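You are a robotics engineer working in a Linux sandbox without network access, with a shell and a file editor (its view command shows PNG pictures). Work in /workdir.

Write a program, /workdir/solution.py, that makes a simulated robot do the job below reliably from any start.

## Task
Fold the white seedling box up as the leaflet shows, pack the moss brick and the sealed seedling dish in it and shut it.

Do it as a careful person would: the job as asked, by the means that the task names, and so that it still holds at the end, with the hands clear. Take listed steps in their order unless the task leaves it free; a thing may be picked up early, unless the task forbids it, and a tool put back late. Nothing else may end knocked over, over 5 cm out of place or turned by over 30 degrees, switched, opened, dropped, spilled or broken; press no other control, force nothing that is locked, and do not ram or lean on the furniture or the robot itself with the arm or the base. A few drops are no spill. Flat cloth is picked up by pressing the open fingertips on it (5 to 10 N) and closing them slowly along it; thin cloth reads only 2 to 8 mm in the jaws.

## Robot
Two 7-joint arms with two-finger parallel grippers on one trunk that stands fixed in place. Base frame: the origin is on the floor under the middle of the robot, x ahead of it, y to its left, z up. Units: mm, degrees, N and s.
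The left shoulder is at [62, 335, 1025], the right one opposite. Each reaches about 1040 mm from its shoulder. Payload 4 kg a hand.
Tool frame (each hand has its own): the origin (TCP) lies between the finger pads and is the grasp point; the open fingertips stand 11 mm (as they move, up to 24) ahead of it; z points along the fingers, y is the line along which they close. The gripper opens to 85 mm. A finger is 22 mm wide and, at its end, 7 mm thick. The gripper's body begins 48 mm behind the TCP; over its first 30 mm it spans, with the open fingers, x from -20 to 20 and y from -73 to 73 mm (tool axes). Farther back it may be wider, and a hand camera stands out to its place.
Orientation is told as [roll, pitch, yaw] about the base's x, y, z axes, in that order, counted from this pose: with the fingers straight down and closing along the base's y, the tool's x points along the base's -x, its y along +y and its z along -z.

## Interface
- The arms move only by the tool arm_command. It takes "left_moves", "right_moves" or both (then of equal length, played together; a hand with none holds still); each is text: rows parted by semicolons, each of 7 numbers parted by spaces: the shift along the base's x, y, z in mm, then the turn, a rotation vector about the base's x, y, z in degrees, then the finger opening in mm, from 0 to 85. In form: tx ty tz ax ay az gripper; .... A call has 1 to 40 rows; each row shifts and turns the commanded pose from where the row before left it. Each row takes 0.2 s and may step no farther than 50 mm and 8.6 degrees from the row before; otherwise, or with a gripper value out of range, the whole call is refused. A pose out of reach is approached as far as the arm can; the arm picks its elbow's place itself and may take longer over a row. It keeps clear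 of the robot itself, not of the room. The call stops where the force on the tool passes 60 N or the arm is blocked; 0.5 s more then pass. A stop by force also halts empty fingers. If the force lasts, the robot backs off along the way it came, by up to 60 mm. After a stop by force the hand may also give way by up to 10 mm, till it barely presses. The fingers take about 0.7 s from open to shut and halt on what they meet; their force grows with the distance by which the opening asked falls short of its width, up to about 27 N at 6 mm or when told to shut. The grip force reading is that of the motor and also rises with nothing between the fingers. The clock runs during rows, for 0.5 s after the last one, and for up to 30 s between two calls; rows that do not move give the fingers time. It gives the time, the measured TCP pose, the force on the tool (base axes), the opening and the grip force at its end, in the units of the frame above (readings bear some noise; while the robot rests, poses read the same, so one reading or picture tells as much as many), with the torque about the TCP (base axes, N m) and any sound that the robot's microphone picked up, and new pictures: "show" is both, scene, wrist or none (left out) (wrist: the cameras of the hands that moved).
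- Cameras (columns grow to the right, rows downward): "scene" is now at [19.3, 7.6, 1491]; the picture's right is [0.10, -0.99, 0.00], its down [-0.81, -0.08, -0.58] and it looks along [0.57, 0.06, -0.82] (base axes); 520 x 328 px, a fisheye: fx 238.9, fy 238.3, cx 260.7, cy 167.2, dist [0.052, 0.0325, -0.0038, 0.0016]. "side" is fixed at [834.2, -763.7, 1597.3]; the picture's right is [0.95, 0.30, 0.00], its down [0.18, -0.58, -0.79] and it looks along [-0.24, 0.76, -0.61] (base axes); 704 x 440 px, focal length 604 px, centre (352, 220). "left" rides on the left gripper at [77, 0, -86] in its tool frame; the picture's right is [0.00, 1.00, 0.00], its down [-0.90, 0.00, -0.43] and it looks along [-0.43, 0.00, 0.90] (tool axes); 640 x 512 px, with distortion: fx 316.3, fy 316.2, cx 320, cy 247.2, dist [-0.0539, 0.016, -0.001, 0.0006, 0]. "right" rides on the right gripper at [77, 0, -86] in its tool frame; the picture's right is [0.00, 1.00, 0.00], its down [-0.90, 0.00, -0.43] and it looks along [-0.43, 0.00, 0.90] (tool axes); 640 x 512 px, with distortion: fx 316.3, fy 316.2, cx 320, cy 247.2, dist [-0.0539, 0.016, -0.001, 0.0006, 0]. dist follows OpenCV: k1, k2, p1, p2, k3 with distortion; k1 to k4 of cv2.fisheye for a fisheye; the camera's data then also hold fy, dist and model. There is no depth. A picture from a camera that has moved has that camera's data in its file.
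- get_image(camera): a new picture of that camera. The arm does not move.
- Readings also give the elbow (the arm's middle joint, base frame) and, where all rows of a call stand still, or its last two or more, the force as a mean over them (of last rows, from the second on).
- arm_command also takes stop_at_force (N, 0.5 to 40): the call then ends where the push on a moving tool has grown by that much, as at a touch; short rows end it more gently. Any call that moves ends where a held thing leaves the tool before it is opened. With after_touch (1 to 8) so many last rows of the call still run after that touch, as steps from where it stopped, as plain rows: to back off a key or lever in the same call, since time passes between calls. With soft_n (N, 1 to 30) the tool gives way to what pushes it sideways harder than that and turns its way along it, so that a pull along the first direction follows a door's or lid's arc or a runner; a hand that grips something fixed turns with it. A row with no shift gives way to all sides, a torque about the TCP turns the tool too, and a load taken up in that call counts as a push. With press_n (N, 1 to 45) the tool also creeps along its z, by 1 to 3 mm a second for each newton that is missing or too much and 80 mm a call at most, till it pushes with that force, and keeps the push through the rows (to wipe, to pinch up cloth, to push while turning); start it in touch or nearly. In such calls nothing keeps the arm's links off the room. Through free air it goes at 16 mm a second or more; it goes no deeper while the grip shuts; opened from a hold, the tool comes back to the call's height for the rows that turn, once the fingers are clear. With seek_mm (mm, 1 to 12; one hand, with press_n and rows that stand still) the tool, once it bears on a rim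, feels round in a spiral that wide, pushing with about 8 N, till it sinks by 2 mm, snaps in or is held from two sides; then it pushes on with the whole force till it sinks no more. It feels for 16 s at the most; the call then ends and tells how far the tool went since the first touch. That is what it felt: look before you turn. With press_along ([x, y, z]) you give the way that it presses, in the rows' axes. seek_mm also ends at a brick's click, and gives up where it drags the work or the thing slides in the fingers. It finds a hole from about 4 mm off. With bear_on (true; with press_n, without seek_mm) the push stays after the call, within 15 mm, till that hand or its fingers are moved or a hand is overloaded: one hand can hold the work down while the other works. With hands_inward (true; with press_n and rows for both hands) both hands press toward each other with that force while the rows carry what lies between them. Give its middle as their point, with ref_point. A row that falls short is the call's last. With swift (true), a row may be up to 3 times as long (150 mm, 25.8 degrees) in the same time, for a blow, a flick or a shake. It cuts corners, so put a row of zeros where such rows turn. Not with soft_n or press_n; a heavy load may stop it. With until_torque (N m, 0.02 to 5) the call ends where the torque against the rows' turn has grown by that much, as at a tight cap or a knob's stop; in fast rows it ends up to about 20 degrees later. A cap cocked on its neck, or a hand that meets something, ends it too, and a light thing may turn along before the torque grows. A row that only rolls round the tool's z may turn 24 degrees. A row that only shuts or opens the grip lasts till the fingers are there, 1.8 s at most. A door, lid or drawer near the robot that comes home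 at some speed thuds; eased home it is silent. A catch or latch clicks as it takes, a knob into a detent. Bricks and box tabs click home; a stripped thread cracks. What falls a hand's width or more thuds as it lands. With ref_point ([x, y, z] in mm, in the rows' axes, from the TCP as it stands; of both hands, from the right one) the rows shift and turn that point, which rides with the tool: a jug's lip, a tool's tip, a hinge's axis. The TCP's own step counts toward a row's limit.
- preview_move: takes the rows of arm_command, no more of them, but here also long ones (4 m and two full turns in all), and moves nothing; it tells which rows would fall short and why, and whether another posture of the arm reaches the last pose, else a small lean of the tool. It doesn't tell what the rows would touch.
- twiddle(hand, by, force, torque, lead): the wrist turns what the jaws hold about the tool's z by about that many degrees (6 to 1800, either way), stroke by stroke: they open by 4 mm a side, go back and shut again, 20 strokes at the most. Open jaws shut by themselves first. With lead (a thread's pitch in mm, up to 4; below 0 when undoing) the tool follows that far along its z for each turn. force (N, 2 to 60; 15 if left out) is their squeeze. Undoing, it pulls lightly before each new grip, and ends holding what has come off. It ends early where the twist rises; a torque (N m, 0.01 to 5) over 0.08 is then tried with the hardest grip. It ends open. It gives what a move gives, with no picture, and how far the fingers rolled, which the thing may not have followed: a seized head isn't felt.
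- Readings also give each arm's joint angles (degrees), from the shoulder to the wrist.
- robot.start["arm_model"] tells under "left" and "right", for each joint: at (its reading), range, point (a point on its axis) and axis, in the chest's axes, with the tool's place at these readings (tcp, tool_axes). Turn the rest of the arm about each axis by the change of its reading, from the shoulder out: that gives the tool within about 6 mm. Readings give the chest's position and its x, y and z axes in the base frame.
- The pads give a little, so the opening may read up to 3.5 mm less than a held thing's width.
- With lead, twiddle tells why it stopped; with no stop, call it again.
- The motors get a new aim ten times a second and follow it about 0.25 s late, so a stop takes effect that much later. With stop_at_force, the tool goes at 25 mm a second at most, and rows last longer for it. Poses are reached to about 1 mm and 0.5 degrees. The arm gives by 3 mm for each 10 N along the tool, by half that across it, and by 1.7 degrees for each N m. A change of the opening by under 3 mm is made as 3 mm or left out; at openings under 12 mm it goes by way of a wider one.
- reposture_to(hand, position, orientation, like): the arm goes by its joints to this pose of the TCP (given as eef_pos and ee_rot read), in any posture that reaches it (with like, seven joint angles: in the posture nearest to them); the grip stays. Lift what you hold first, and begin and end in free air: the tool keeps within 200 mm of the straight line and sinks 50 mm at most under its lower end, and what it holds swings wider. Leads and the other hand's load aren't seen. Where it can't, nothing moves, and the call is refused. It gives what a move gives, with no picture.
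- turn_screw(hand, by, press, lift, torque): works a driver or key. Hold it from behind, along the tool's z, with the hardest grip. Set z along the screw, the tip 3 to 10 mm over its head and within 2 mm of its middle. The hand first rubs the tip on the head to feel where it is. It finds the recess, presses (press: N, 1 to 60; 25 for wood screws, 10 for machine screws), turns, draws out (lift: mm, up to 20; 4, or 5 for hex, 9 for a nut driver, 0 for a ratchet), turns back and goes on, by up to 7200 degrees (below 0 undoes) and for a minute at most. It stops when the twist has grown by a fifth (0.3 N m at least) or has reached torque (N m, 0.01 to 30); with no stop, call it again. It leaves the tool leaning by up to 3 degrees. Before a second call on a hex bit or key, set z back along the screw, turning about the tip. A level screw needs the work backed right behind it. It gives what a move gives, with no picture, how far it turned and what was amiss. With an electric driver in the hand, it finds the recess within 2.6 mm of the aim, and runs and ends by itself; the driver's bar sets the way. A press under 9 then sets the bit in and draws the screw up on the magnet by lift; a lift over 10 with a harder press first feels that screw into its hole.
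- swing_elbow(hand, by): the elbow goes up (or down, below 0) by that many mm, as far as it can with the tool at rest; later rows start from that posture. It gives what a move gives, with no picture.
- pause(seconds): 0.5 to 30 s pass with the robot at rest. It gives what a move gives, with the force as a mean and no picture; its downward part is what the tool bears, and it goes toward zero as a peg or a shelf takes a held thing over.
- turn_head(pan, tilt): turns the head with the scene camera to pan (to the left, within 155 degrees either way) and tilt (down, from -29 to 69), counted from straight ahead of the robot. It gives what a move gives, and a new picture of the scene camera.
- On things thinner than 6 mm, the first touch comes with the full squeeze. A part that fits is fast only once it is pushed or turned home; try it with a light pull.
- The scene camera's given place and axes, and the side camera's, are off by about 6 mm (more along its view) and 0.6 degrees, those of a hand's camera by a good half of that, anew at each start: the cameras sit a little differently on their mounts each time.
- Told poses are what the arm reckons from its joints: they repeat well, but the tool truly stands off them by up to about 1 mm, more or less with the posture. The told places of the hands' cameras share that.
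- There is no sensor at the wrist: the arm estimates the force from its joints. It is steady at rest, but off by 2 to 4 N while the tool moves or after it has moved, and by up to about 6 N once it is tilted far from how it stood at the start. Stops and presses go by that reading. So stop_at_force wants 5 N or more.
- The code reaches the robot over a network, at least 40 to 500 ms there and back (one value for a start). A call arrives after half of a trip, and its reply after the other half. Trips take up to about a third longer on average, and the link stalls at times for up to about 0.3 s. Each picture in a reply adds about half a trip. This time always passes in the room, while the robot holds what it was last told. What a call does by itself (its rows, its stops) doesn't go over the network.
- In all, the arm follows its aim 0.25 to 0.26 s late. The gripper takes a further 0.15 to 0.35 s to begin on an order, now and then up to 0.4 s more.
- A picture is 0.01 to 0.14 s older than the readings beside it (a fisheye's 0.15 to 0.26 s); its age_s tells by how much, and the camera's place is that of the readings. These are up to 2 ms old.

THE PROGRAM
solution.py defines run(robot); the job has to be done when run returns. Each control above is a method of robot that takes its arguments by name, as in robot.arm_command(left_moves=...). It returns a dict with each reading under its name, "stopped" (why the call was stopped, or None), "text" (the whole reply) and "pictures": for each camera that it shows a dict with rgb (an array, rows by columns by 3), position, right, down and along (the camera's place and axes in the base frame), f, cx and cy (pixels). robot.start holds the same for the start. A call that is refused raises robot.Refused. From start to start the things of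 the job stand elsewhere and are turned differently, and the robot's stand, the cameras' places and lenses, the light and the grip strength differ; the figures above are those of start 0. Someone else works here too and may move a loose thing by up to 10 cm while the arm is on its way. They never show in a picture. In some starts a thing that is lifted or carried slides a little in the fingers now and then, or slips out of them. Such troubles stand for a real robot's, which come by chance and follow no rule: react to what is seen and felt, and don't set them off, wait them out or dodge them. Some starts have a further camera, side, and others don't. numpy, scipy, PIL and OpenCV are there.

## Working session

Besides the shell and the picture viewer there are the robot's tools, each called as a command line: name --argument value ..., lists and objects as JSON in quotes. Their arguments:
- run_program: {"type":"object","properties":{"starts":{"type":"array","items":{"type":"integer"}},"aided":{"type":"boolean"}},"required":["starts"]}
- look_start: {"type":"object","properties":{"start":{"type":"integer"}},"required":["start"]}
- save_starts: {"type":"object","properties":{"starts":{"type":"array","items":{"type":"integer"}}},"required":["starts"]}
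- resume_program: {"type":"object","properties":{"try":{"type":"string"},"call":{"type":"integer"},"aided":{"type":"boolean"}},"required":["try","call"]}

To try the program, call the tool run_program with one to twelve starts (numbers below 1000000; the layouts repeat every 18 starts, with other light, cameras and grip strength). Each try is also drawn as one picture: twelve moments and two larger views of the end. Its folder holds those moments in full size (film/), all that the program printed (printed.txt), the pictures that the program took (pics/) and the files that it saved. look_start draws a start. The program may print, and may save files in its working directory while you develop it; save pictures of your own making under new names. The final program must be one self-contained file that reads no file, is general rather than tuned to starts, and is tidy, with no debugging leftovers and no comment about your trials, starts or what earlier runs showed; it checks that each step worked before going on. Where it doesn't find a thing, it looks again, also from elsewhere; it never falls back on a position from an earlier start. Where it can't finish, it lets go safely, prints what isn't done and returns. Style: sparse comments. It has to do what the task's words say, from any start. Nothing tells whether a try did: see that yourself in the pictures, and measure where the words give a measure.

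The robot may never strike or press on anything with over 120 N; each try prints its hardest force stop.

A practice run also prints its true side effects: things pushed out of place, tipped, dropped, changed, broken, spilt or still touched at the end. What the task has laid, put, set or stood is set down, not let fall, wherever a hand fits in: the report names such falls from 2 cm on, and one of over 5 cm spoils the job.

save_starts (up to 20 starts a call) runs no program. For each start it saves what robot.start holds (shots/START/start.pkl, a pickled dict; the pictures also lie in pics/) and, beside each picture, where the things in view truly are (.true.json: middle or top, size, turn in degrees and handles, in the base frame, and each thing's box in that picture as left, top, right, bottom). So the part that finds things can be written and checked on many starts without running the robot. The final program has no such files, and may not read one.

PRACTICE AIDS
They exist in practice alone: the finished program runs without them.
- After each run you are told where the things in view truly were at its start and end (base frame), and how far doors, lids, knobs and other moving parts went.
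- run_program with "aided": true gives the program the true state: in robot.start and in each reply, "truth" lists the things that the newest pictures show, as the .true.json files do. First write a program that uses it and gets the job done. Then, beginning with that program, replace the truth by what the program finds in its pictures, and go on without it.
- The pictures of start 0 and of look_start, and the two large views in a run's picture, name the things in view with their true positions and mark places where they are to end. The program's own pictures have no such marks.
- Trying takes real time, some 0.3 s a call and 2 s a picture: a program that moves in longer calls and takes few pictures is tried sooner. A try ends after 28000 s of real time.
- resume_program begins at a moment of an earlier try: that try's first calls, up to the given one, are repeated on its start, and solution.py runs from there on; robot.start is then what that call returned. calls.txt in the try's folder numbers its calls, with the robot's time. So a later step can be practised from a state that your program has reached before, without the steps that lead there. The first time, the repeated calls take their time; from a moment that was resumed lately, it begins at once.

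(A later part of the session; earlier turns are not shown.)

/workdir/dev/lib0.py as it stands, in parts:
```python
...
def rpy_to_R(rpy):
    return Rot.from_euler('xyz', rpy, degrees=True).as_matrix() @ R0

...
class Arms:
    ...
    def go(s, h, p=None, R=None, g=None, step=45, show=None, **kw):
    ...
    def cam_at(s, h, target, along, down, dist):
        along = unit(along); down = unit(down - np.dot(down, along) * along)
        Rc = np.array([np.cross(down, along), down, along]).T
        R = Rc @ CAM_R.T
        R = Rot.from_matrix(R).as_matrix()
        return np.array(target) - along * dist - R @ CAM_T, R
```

View /workdir/runs/002_start0/pics/004_left.png

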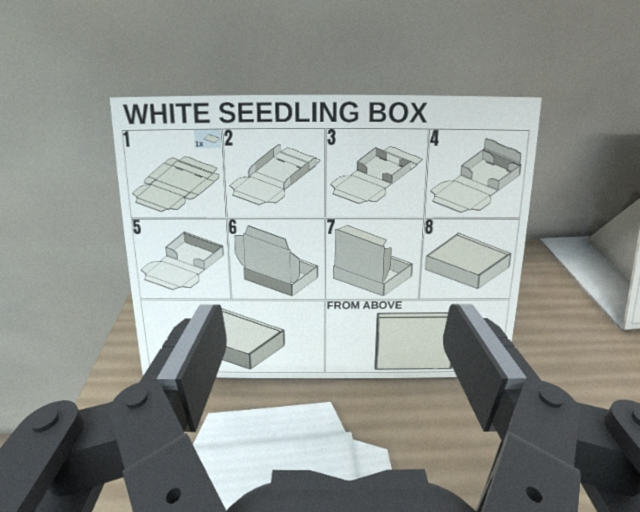

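```bash
cd /workdir; python3 - <<'E'
from PIL import Image
W=Image.new('RGB',(640*3,512*2))
for i,n in enumerate([5,6,7,11,10,8]):
    W.paste(Image.open(f'runs/002_start0/pics/{n:03d}_left.png'),(640*(i%3),512*(i//3)))
W.save('pics/leaf.png')
E
```

```text
(no output)
```

View /workdir/pics/leaf.png

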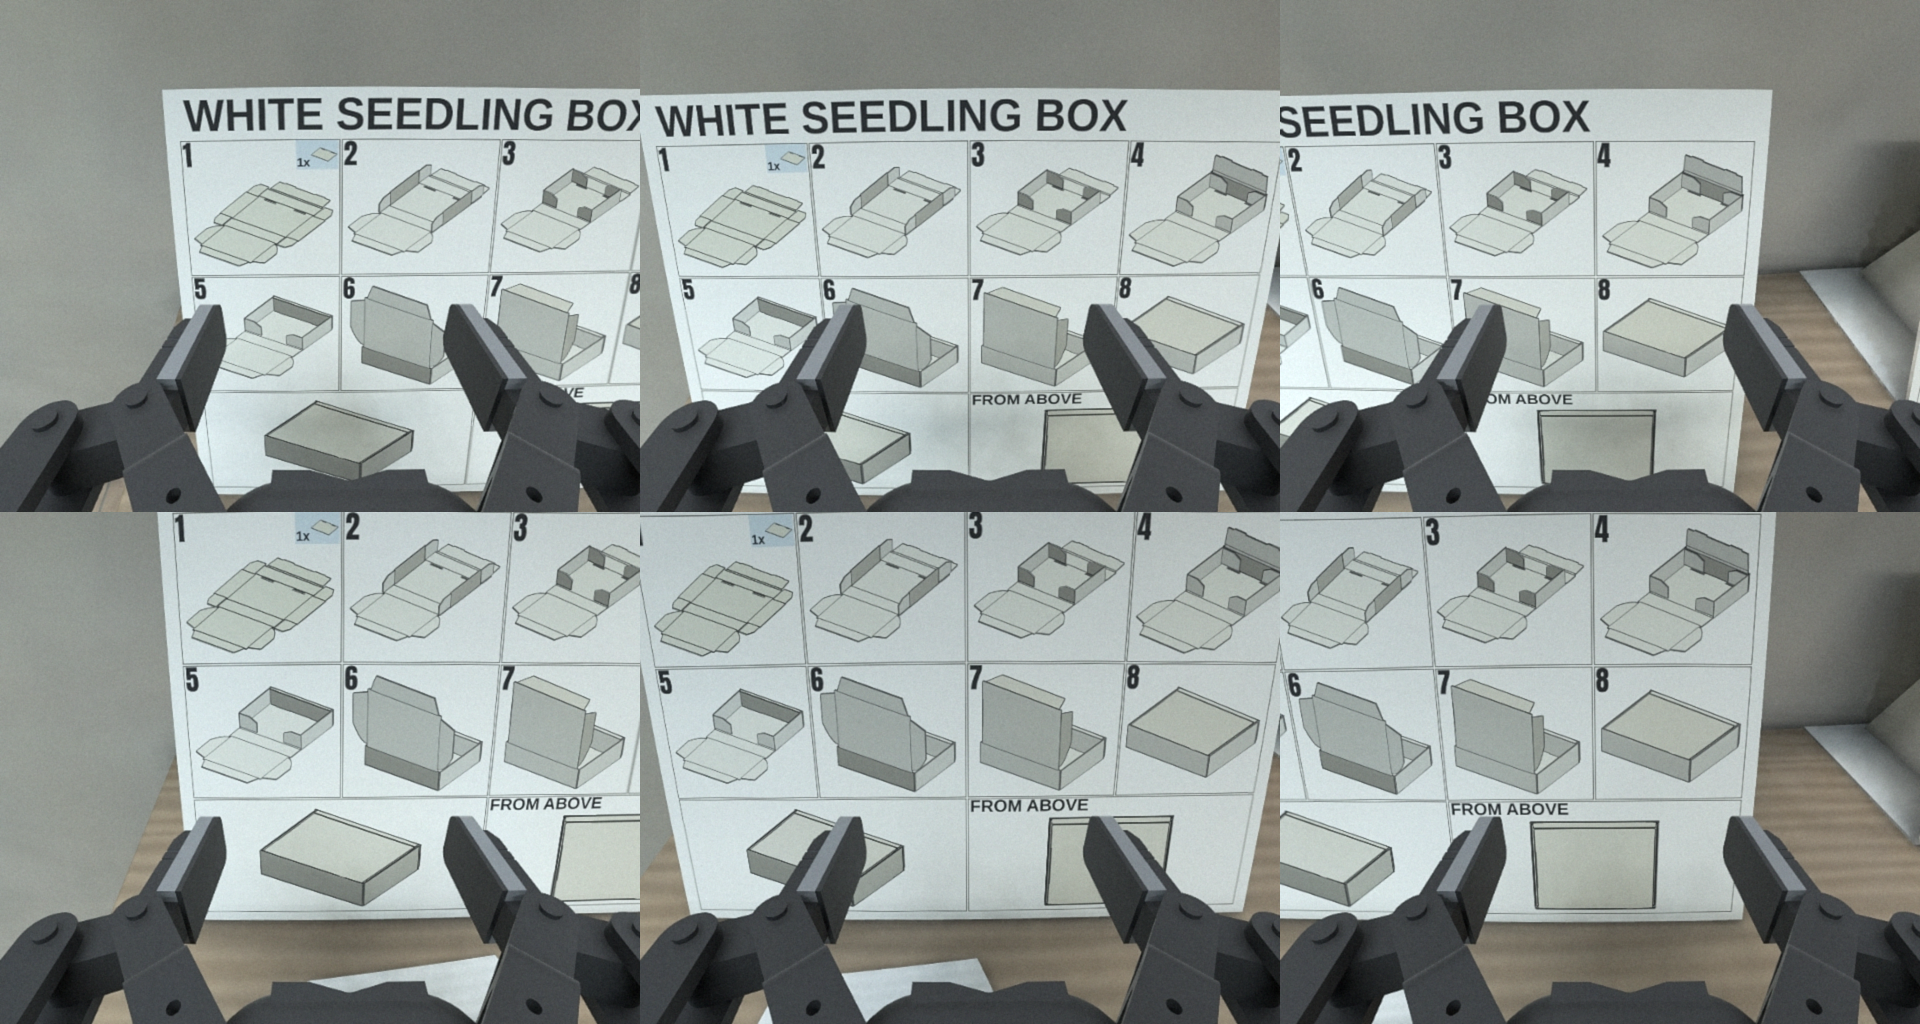

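```bash
cd /workdir; python3 - <<'E'
from PIL import Image
W=Image.new('RGB',(1800,1200))
a=Image.open('runs/002_start0/pics/010_left.png').crop((20,0,640,290)).resize((1800,842),Image.LANCZOS)
a.save('pics/leaf.png')
E
cat dev/lib0.py > solution.py; cat >> solution.py <<'E'

def run(robot):
    A = Arms(robot)
    yaw = np.radians(-43)
    u = np.array([np.cos(yaw), np.sin(yaw), 0]); v = np.array([-u[1], u[0], 0]); z = np.array([0, 0, 1.])
    c = np.array([496, 175, 742.])
    A.go('right', A.p['right'] + [-50, -250, 50])
    first = True
    for du, dv, dist in [(0, 50, 380), (0, -70, 200), (-80, -70, 170), (80, -70, 170), (80, 70, 170), (-80, 70, 170), (-60, 170, 170), (60, 170, 170)]:
        p, R = A.cam_at('left', c + du * u + (dv + dist * 0.2) * v, -z, v, dist)
        r = A.go('left', p, R, show='wrist')
        if first:
            json.dump(r['truth'], open('truth.json', 'w'))
        first = False
    for g in [85, 60, 40, 20, 0]:
        A.go('left', [560, -100, 900], rpy_to_R([0, 0, -60]), g)
        r = A.go('left', show='both')
        robot.get_image(camera='side')
E
```

```text
(no output)
```

run_program --starts '[0]' --aided true

```text
start 0: the program ran to its end; ended at 29 s after 24 calls; force stops 0; side effects: none; picture: runs/003_start0/film.png
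truly, at the start (base frame, mm): white seedling box middle [496.0, 175.0, 741.0], turned -43.0 degrees; moss brick middle [679.0, 54.0, 748.0], turned 31.0 degrees; white seedling box inside top [497.0, 176.0, 743.0], turned -43.0 degrees; sealed seedling dish middle [606.0, -26.0, 748.0], turned -105.0 degrees; white seedling box left lid wing middle [542.0, 367.0, 741.0], turned to 0.0 degrees (shut 90.0, open 0.0); white seedling box left back ear middle [477.0, 311.0, 741.0], turned to 0.0 degrees (shut 90.0, open 0.0); white seedling box lid flap middle [665.0, 355.0, 741.0], turned to 0.0 degrees (shut 90.0, open 0.0); white seedling box lid middle [612.0, 299.0, 741.0], turned to -0.0 degrees (shut 90.0, open 0.0); white seedling box right front ear middle [513.0, 37.0, 741.0], turned to -0.0 degrees (shut 90.0, open 0.0); white seedling box back wall middle [556.0, 239.0, 741.0], turned to -0.0 degrees (shut 90.0, open 0.0); box leaflet middle [812.0, 407.0, 873.0], turned -49.0 degrees; white seedling box inner wall middle [404.0, 77.0, 741.0], turned to 0.0 degrees (shut 90.0, open 0.0); white seedling box left side middle [418.0, 248.0, 741.0], turned to 0.0 degrees (shut 90.0, open 0.0); white seedling box wall top middle [420.0, 94.0, 741.0], turned to -0.0 degrees (shut 90.0, open 0.0); white seedling box front wall middle [436.0, 111.0, 741.0], turned to -0.0 degrees (shut 90.0, open 0.0); white seedling box right lid wing middle [684.0, 234.0, 741.0], turned to 0.0 degrees (shut 90.0, open 0.0)
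truly, at the end (base frame, mm): white seedling box middle [496.0, 175.0, 741.0], turned -43.0 degrees; moss brick middle [679.0, 54.0, 748.0], turned 31.0 degrees; white seedling box inside top [497.0, 176.0, 743.0], turned -43.0 degrees; sealed seedling dish middle [606.0, -26.0, 748.0], turned -105.0 degrees; white seedling box right front ear middle [513.0, 37.0, 741.0], turned to -0.0 degrees (shut 90.0, open 0.0); white seedling box right side middle [574.0, 102.0, 741.0], turned to 0.0 degrees (shut 90.0, open 0.0); white seedling box inner wall middle [404.0, 77.0, 741.0], turned to 0.0 degrees (shut 90.0, open 0.0); white seedling box wall top middle [420.0, 94.0, 741.0], turned to -0.0 degrees (shut 90.0, open 0.0); white seedling box front wall middle [436.0, 111.0, 741.0], turned to -0.0 degrees (shut 90.0, open 0.0); red vent plug middle [728.0, -99.0, 750.0], turned 135.0 degrees; white seedling box right back ear middle [633.0, 165.0, 741.0], turned to 0.0 degrees (shut 90.0, open 0.0); white seedling box left front ear middle [357.0, 183.0, 741.0], turned to -0.0 degrees (shut 90.0, open 0.0); red vent plug middle [774.0, -145.0, 750.0], turned 135.0 degrees; white seedling box back wall middle [556.0, 239.0, 741.0], turned to -0.0 degrees (shut 90.0, open 0.0); white seedling box left side middle [418.0, 248.0, 741.0], turned to 0.0 degrees (shut 90.0, open 0.0); white seedling box right lid wing middle [684.0, 234.0, 741.0], turned to 0.0 degrees (shut 90.0, open 0.0)
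truly, parts that move: white seedling box left lid wing turns from 90 (shut) to 0 (open) degrees: 0 at the start, 0 to 0 on the way, 0 at the end; white seedling box left back ear turns from 90 (shut) to 0 (open) degrees: 0 at the start, 0 to 0 on the way, 0 at the end; white seedling box lid flap turns from 90 (shut) to 0 (open) degrees: 0 at the start, 0 to 0 on the way, 0 at the end; white seedling box lid turns from 90 (shut) to 0 (open) degrees: -0 at the start, -0 to -0 on the way, -0 at the end; white seedling box right front ear turns from 90 (shut) to 0 (open) degrees: -0 at the start, -0 to -0 on the way, -0 at the end; white seedling box back wall turns from 90 (shut) to 0 (open) degrees: -0 at the start, -0 to -0 on the way, -0 at the end; white seedling box inner wall turns from 90 (shut) to 0 (open) degrees: 0 at the start, 0 to 0 on the way, 0 at the end; white seedling box left side turns from 90 (shut) to 0 (open) degrees: 0 at the start, 0 to 0 on the way, 0 at the end
right err [0.6 0.  0.3] [-39.8, 7.4, -44.0, 94.0, 5.1, 80.6, 175.2]
left err [-22.1  45.2  -2.3] [20.5, 56.4, 79.3, 55.5, -57.5, 117.3, -175.3]
left err [-22.8  45.7  -2.4] [46.4, 63.9, 78.8, 98.0, -63.0, 93.0, -164.3]
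left err [-23.1  45.7  -1.6] [44.6, 63.9, 79.1, 112.5, -62.7, 86.5, -149.5]
left err [-22.1  44.8  -2.5] [46.8, 72.2, 79.2, 84.4, -72.0, 98.2, -175.5]
left err [-23.8  45.7  -2.6] [27.8, 86.7, 100.4, 62.4, -93.2, 117.4, -175.8]
left err [-22.8  45.7  -2. ] [26.6, 73.7, 83.4, 90.4, -67.4, 99.1, -148.1]
left err [-22.8  45.1  -2. ] [13.1, 76.6, 80.7, 65.7, -70.3, 103.8, -158.7]
left err [-43.1  63.9  -2.6] [12.9, 84.0, 94.1, 47.5, -89.6, 113.9, -175.6]
left err [-43.3  62.8  -1.8] [74.9, 63.7, 86.8, 81.9, -70.8, 85.3, -96.6]
left err [-43.2  63.2  -1.8] [74.8, 63.7, 86.8, 82.0, -70.9, 85.3, -96.6]
left err [-43.3  63.2  -1.9] [75.2, 63.7, 87.0, 82.5, -70.9, 84.8, -96.4]
left err [-43.2  63.2  -1.8] [75.2, 63.7, 87.0, 82.5, -70.9, 84.8, -96.5]
left err [-43.3  63.2  -1.8] [75.2, 63.7, 87.0, 82.5, -70.9, 84.8, -96.5]
left err [-43.2  63.2  -1.8] [75.2, 63.7, 87.0, 82.5, -70.9, 84.8, -96.5]
left err [-43.2  63.2  -1.8] [75.2, 63.7, 87.0, 82.5, -70.9, 84.8, -96.4]
left err [-43.3  63.2  -1.8] [75.2, 63.7, 87.0, 82.5, -70.9, 84.8, -96.5]
left err [-43.3  63.2  -1.8] [75.2, 63.7, 87.0, 82.5, -70.9, 84.8, -96.5]
left err [-43.2  63.2  -1.8] [75.2, 63.7, 87.0, 82.5, -70.9, 84.8, -96.5]
```

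View /workdir/pics/leaf.png

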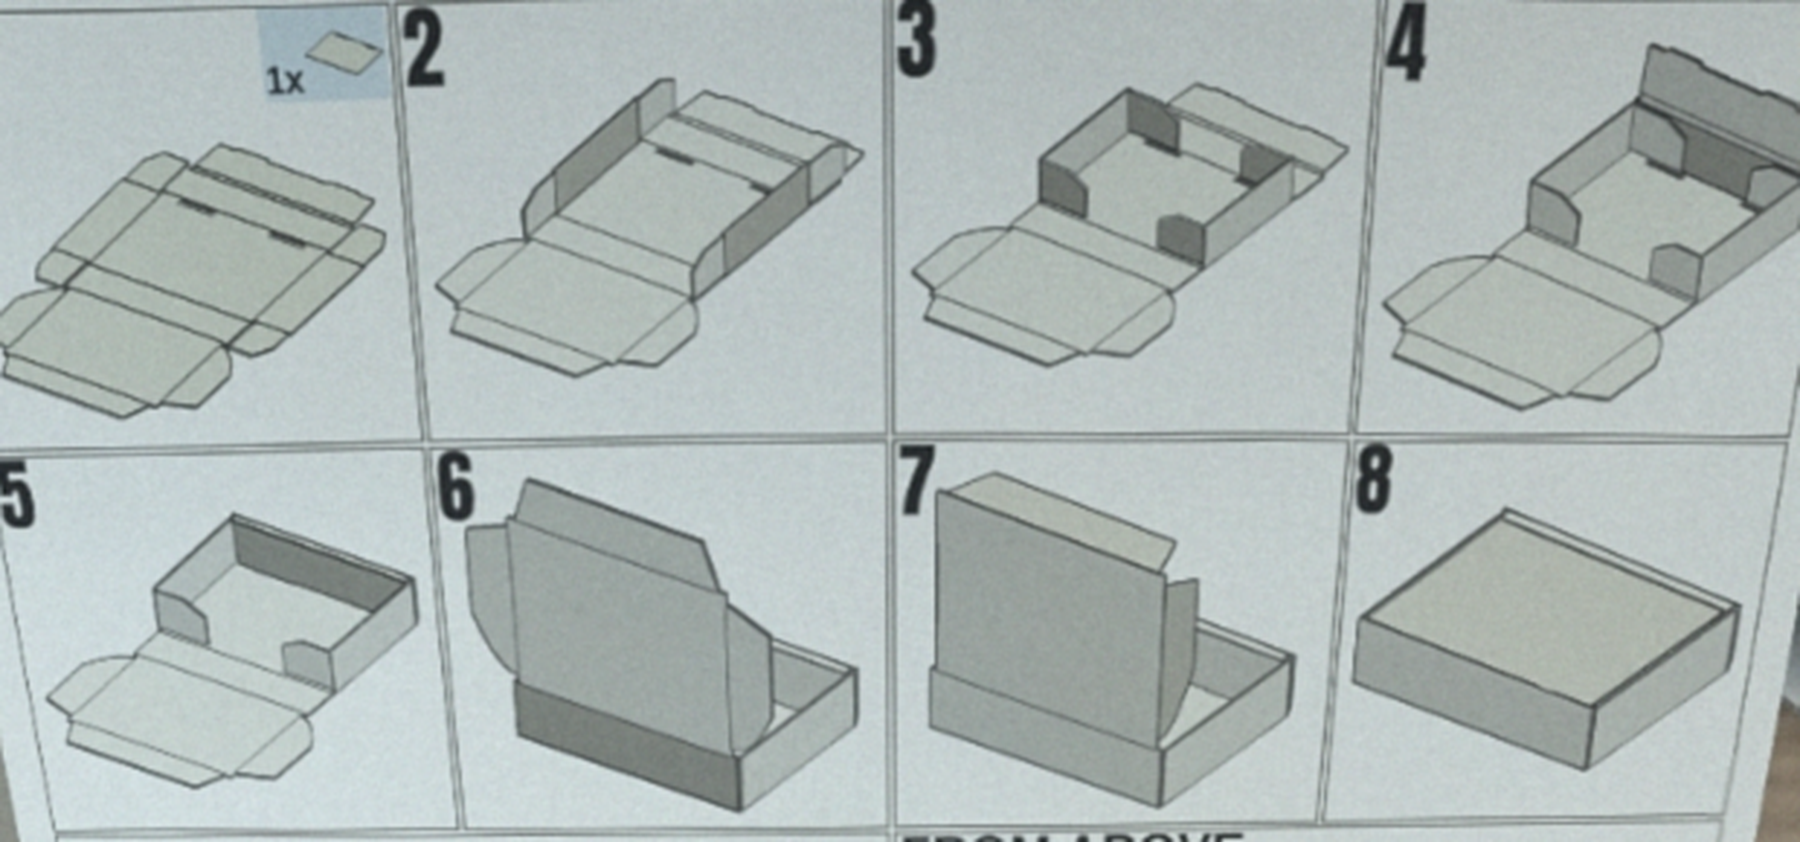

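```bash
cd /workdir; ls runs/003_start0/pics | grep png | tr '\n' ' '; cat > dev/vis.py <<'E'
import numpy as np, cv2, json
def load(path):
    c = json.load(open(path[:-4] + '.json'))
    c['rgb'] = cv2.imread(path)[:, :, ::-1].copy()
    return c
def project(c, P):
    P = np.asarray(P, float)
    d = P - np.array(c['position'])
    x, y, z = d @ np.array(c['right']), d @ np.array(c['down']), d @ np.array(c['along'])
    k = c.get('dist')
    if c.get('model') == 'fisheye':
        r = np.hypot(x, y) + 1e-9; t = np.arctan2(r, z)
        td = t * (1 + k[0]*t**2 + k[1]*t**4 + k[2]*t**6 + k[3]*t**8)
        a, b = x / r * td, y / r * td
    else:
        z = np.maximum(z, 1e-3)
        a, b = x / z, y / z
        if k is not None:
            r2 = np.minimum(a*a + b*b, 4); s = 1 + k[0]*r2 + k[1]*r2**2 + k[4]*r2**3
            a, b = a*s + 2*k[2]*a*b + k[3]*(r2 + 2*a*a), b*s + k[2]*(r2 + 2*b*b) + 2*k[3]*a*b
    return np.stack([c['cx'] + c['f']*a, c['cy'] + c.get('fy', c['f'])*b], -1)
def ortho(c, o, yaw, ur, vr, s):
    yaw = np.radians(yaw)
    u = np.array([np.cos(yaw), np.sin(yaw), 0]); v = np.array([-u[1], u[0], 0])
    U, V = np.meshgrid(np.arange(ur[0], ur[1], 1/s), np.arange(vr[1], vr[0], -1/s))
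    q = project(c, np.array(o) + U[..., None]*u + V[..., None]*v).astype(np.float32)
    return cv2.remap(c['rgb'], q[..., 0], q[..., 1], cv2.INTER_CUBIC)
def grid(im, ur, vr, s, st=20):
    im = im.copy()
    for a in range(int(np.ceil(ur[0]/st))*st, int(ur[1]), st):
        for b in range(int(np.ceil(vr[0]/st))*st, int(vr[1]), st):
            cv2.circle(im, (int((a-ur[0])*s), int((vr[1]-b)*s)), 1, (255,0,0), -1)
        cv2.putText(im, str(a), (int((a-ur[0])*s)-10, 12), 0, 0.4, (255,255,0))
    for b in range(int(np.ceil(vr[0]/st))*st, int(vr[1]), st):
        cv2.putText(im, str(b), (0, int((vr[1]-b)*s)+4), 0, 0.4, (255,255,0))
    return im
def save(n, im): cv2.imwrite(n, np.ascontiguousarray(im[:, :, ::-1]))
E
python3 - <<'E'
import sys; sys.path.insert(0,'dev')
from vis import *
import glob
fs=sorted(glob.glob('runs/003_start0/pics/*_left.png'))
c=load(fs[1])
ur,vr=(-160,160),(-180,280)
save('pics/o.png',grid(ortho(c,[496,175,742.5],-43,ur,vr,3),ur,vr,3))
ims=[load(f)['rgb'] for f in fs[1:10]]
save('pics/m.png',np.vstack([np.hstack(ims[i*3:i*3+3]) for i in range(3)]))
E
```

```text
000_left.png 000_right.png 000_scene.png 000_side.png 002_left.png 003_left.png 005_left.png 006_left.png 007_left.png 009_left.png 010_left.png 011_left.png 014_left.png 014_scene.png 015_side.png 017_left.png 017_scene.png 018_side.png 020_left.png 020_scene.png 021_side.png 023_left.png 023_scene.png 024_side.png 026_left.png 026_scene.png 027_side.png 
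```

View /workdir/pics/o.png

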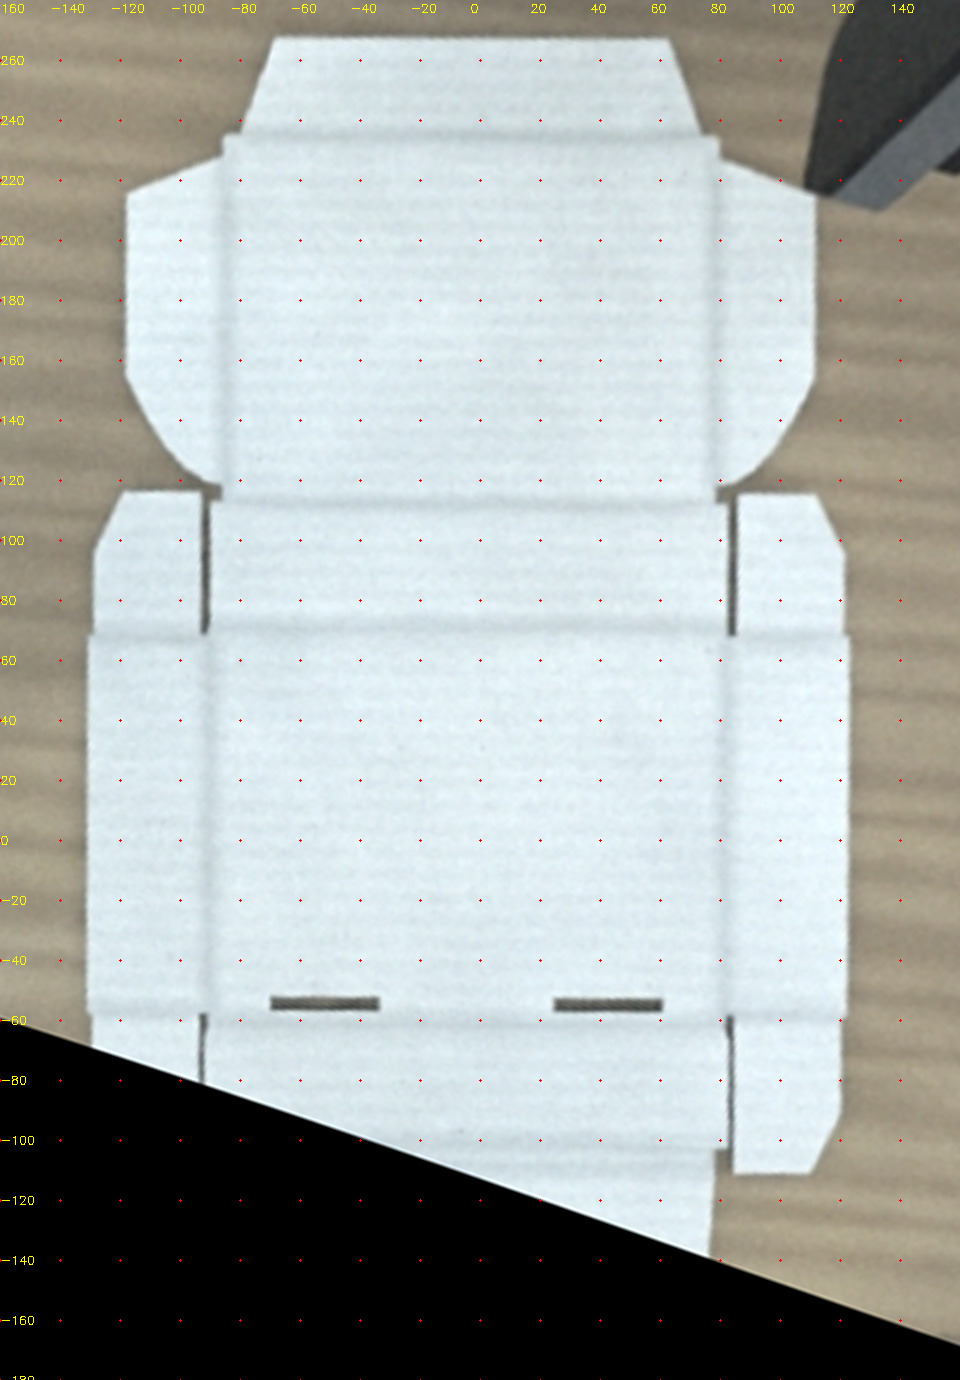

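View /workdir/pics/m.png

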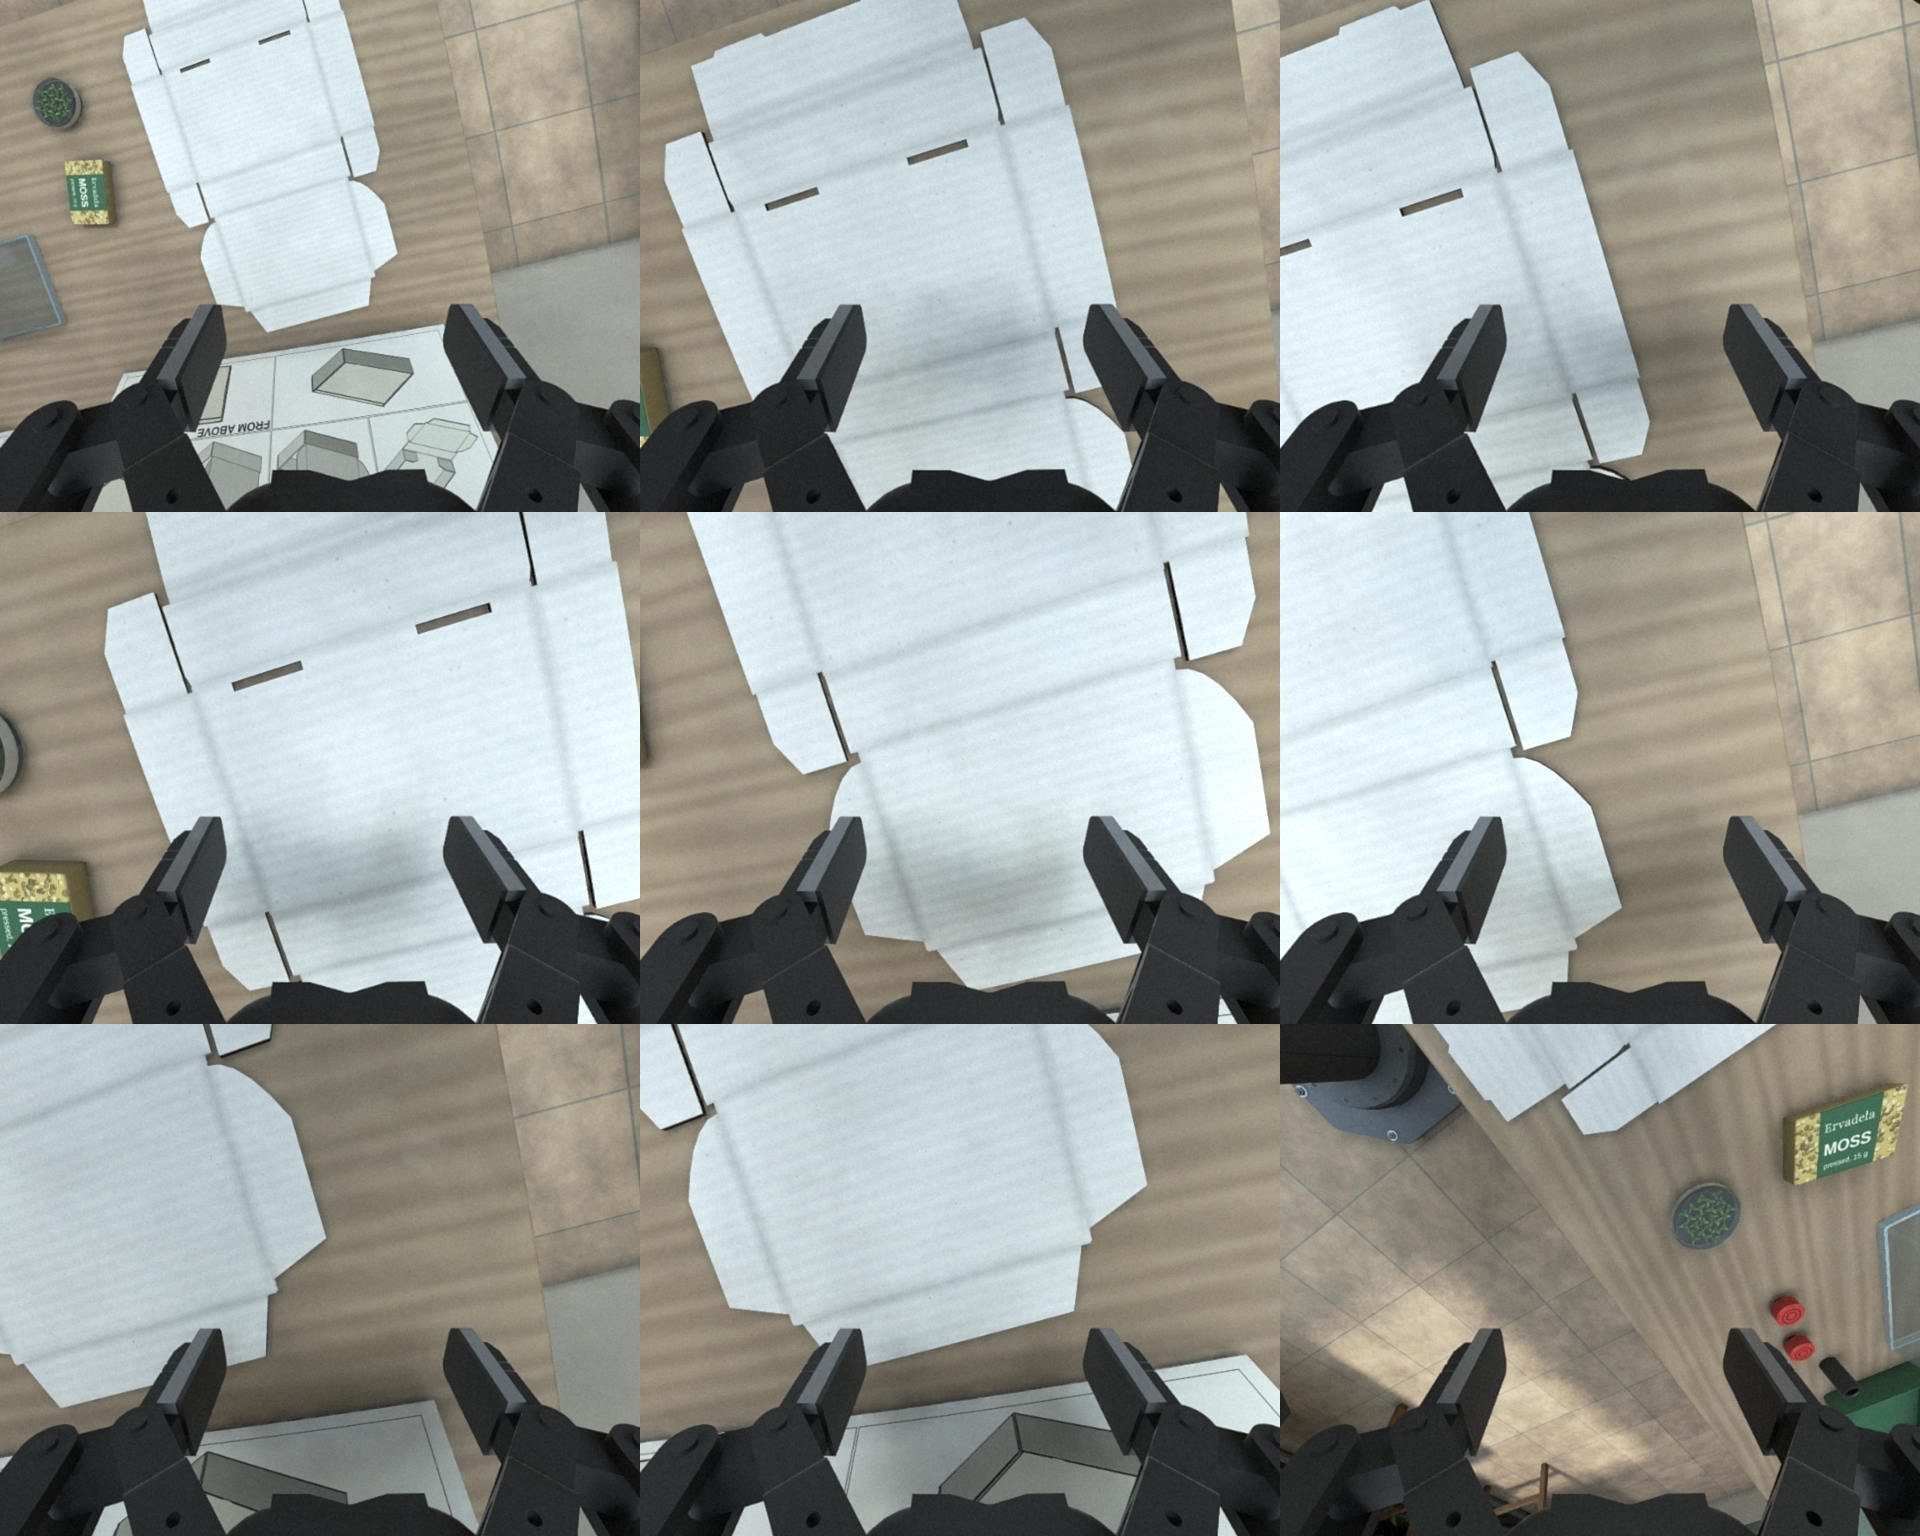

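```bash
cd /workdir; python3 - <<'E'
import json,glob,numpy as np,collections
acc=collections.defaultdict(list)
for s in range(18):
    th={}
    for f in glob.glob(f'shots/{s}/pics/*.true.json'):
        for t in json.load(open(f))['things']: th[t['name']]=t
    b=th['white seedling box']; o=np.array(b['centre'])
    d=np.array(th['white seedling box lid flap']['centre'])-o if 'white seedling box lid flap' in th else np.array(th['white seedling box lid']['centre'])-o
    y=np.arctan2(d[1],d[0])-np.pi/2
    R=np.array([[np.cos(y),np.sin(y),0],[-np.sin(y),np.cos(y),0],[0,0,1]])
    for n,t in th.items():
        if 'seedling box ' in n:
            for k in ('centre','pivot','top'):
                if k in t: acc[n,k].append(R@(np.array(t[k])-o))
            if 'handles' in t: acc[n,'h'].append(R@(np.array(t['handles'][0])-o))
            if 'axis' in t: acc[n,'ax'].append(R@np.array(t['axis']))
    print(s,round(np.degrees(y),1),b['yaw'],[ (n,(R@(np.array(t['centre'])-o)).round()[:2].tolist()) for n,t in th.items() if n in('moss brick','sealed seedling dish','box leaflet')])
for k in sorted(acc): print(k[0][19:],k[1],np.mean(acc[k],0).round(1),len(acc[k]))
E
python3 - <<'E'
import sys; sys.path.insert(0,'/workdir/dev')
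from vis import *
c=load('/workdir/runs/003_start0/pics/003_left.png')
ur,vr=(-150,150),(-180,-20)
save('/workdir/pics/o.png',grid(ortho(c,[496,175,742.5],-43,ur,vr,4),ur,vr,4,20))
from PIL import Image
W=Image.new('RGB',(1500,600))
for i,n in enumerate([15,21,27]):
    W.paste(Image.open(f'/workdir/runs/003_start0/pics/{n:03d}_side.png').crop((200,100,450,400)).resize((500,600),Image.LANCZOS),(500*i,0))
W.save('/workdir/pics/m.png')
E
```

```text
0 -43.2 -43.0 [('moss brick', [216.0, 37.0]), ('sealed seedling dish', [218.0, -71.0]), ('box leaflet', [72.0, 385.0])]
1 77.4 77.0 [('moss brick', [-77.0, -211.0]), ('sealed seedling dish', [-251.0, -123.0])]Traceback (most recent call last):
  File "<stdin>", line 8, in <module>
KeyError: 'white seedling box lid'
```

View /workdir/pics/o.png

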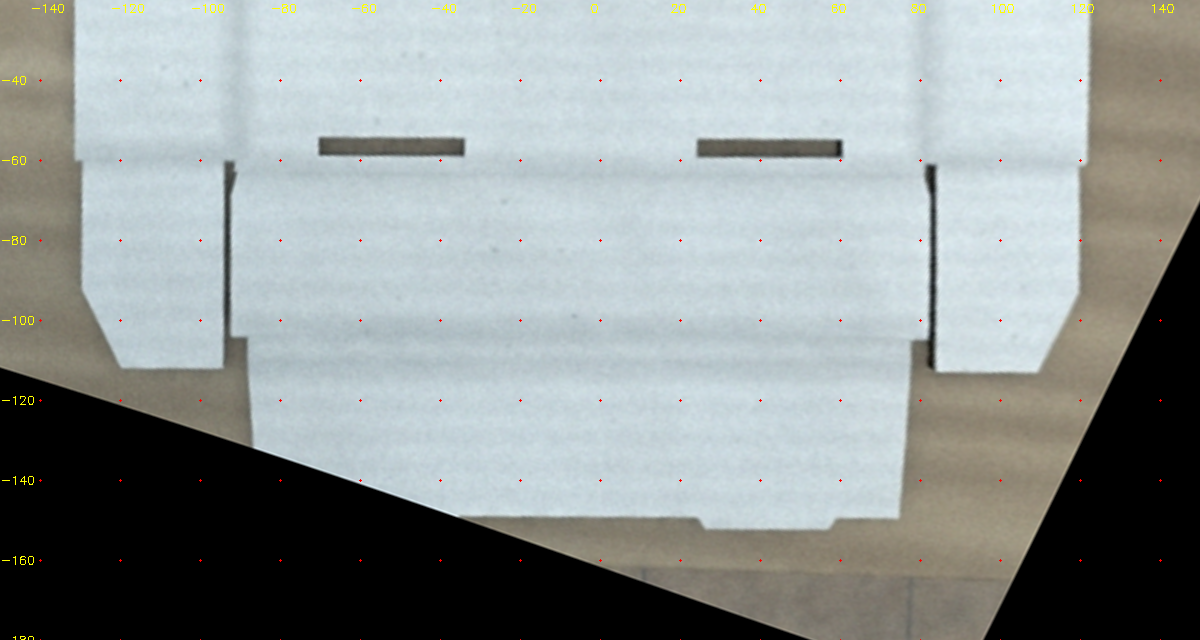

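View /workdir/pics/m.png

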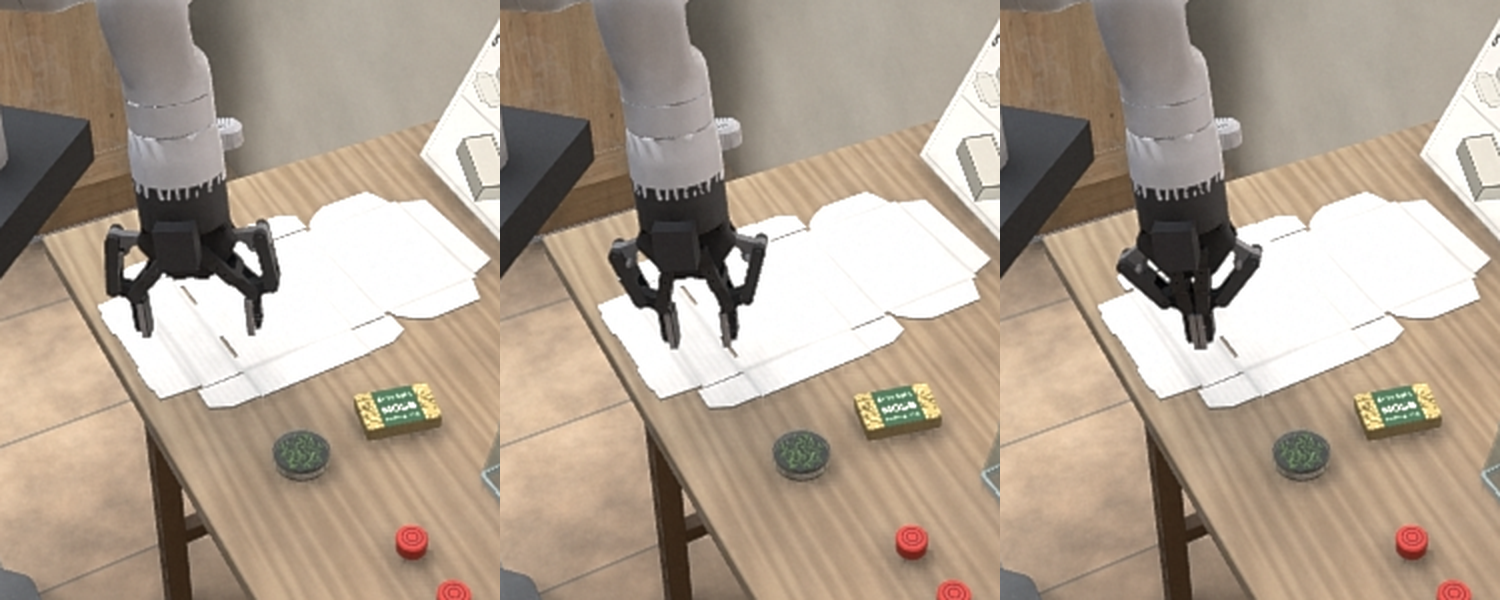

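```bash
cd /workdir; python3 - <<'E'
import json,glob,numpy as np,collections
acc=collections.defaultdict(list)
for s in range(18):
    th={}
    for f in glob.glob(f'shots/{s}/pics/*.true.json'):
        for t in json.load(open(f))['things']: th[t['name']]=t
    b=th['white seedling box']; o=np.array(b['centre'])
    y=np.radians(b['yaw'])
    R=np.array([[np.cos(y),np.sin(y),0],[-np.sin(y),np.cos(y),0],[0,0,1]])
    for n,t in th.items():
        if 'seedling box ' in n:
            for k in ('centre','pivot','top'):
                if k in t: acc[n,k].append(R@(np.array(t[k])-o))
            if 'handles' in t: acc[n,'h'].append(R@(np.array(t['handles'][0])-o))
            if 'axis' in t: acc[n,'ax'].append(R@np.array(t['axis']))
    print(s,b['yaw'],[ (n[:5],(R@(np.array(t['centre'])-o)).round()[:2].tolist()) for n,t in th.items() if n in('moss brick','sealed seedling dish','box leaflet')])
for k in sorted(acc): print(k[0][19:],k[1],np.mean(acc[k],0).round(1),len(acc[k]))
E
```

```text
0 -43.0 [('moss ', [216.0, 36.0]), ('seale', [218.0, -72.0]), ('box l', [73.0, 385.0])]
1 77.0 [('moss ', [-75.0, -211.0]), ('seale', [-250.0, -125.0])]
2 -100.0 [('moss ', [183.0, 177.0]), ('seale', [214.0, -25.0])]
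3 -75.0 [('moss ', [227.0, 126.0]), ('seale', [161.0, 277.0])]
4 -8.0 [('moss ', [-11.0, -196.0]), ('seale', [137.0, -196.0])]
5 -76.0 [('moss ', [140.0, 247.0]), ('seale', [234.0, 111.0]), ('box l', [-127.0, 445.0])]
6 106.0 [('moss ', [-273.0, -139.0]), ('seale', [-251.0, 176.0])]
7 -58.0 [('moss ', [192.0, -17.0]), ('seale', [289.0, 1.0]), ('box l', [-54.0, 436.0])]
8 -78.0 [('moss ', [141.0, 301.0]), ('seale', [190.0, 198.0])]
9 -89.0 [('moss ', [199.0, 160.0]), ('seale', [191.0, -74.0])]
10 -52.0 [('moss ', [186.0, 119.0]), ('seale', [202.0, -59.0]), ('box l', [-25.0, 449.0])]
11 -63.0 [('moss ', [222.0, -12.0]), ('seale', [198.0, 221.0]), ('box l', [-108.0, 361.0])]
12 -21.0 [('moss ', [300.0, -104.0]), ('seale', [280.0, 10.0]), ('box l', [257.0, 313.0])]
13 -78.0 [('moss ', [228.0, 191.0]), ('seale', [213.0, 24.0])]
14 -24.0 [('moss ', [229.0, 30.0]), ('seale', [175.0, -173.0])]
15 -107.0 [('moss ', [227.0, 165.0]), ('seale', [169.0, 311.0])]
16 -115.0 [('moss ', [245.0, 58.0]), ('seale', [129.0, 299.0])]
17 -42.0 [('moss ', [212.0, -49.0]), ('seale', [135.0, -162.0])]
back wall ax [1. 0. 0.] 17
back wall centre [ 0.1 87.2  0. ] 17
back wall pivot [-0.  66.5  0. ] 17
front wall ax [-1. -0.  0.] 11
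front wall centre [  0.2 -87.4   0. ] 11
front wall pivot [  0.3 -66.7   0. ] 11
inner wall ax [-1. -0.  0.] 5
inner wall centre [   0.3 -134.6    0. ] 5
inner wall h [   0.2 -146.8    0. ] 5
inner wall pivot [   0.3 -114.4    0. ] 5
inside top [0.2 1.6 2. ] 18
left back ear ax [1. 0. 0.] 18
left back ear centre [-106.6   86.4    0. ] 18
left back ear h [-98.5 103.5   0. ] 18
left back ear pivot [-107.7   63.1    0. ] 18
left front ear ax [-1.  0.  0.] 12
left front ear centre [-106.7  -89.     0. ] 12
left front ear h [ -98.1 -108.6    0. ] 12
left front ear pivot [-107.6  -63.5    0. ] 12
left lid wing ax [-0.  1.  0.] 17
left lid wing centre [-97.1 171.6   0. ] 17
left lid wing h [-107.   180.7    0. ] 17
left lid wing pivot [-82.  169.3   0. ] 17
left side ax [-0.  1.  0.] 18
left side centre [-107.    -0.2    0. ] 18
left side pivot [-86.4  -0.2   0. ] 18
lid ax [1. 0. 0.] 13
lid centre [-1.000e-01  1.693e+02  0.000e+00] 13
lid pivot [  0.  107.5   0. ] 13
lid flap ax [1. 0. 0.] 11
lid flap centre [ -0.3 246.7   0. ] 11
lid flap h [ -0.4 255.6   0. ] 11
lid flap pivot [-2.000e-01  2.303e+02  0.000e+00] 11
right back ear ax [ 1. -0.  0.] 14
right back ear centre [106.9  86.4   0. ] 14
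right back ear h [102.9 103.5   0. ] 14
right back ear pivot [107.8  63.2   0. ] 14
right front ear ax [-1. -0.  0.] 12
right front ear centre [107.1 -89.1   0. ] 12
right front ear h [ 102.8 -108.4    0. ] 12
right front ear pivot [107.8 -63.3   0. ] 12
right lid wing ax [ 0. -1.  0.] 10
right lid wing centre [ 97.1 171.8   0. ] 10
right lid wing h [107.1 181.    0. ] 10
right lid wing pivot [ 81.9 169.2   0. ] 10
right side ax [ 0. -1.  0.] 10
right side centre [107.3   0.    0. ] 10
right side pivot [86.7 -0.1  0. ] 10
wall top ax [-1. -0.  0.] 6
wall top centre [   0.3 -111.4    0. ] 6
wall top pivot [   0.3 -107.7    0. ] 6
```

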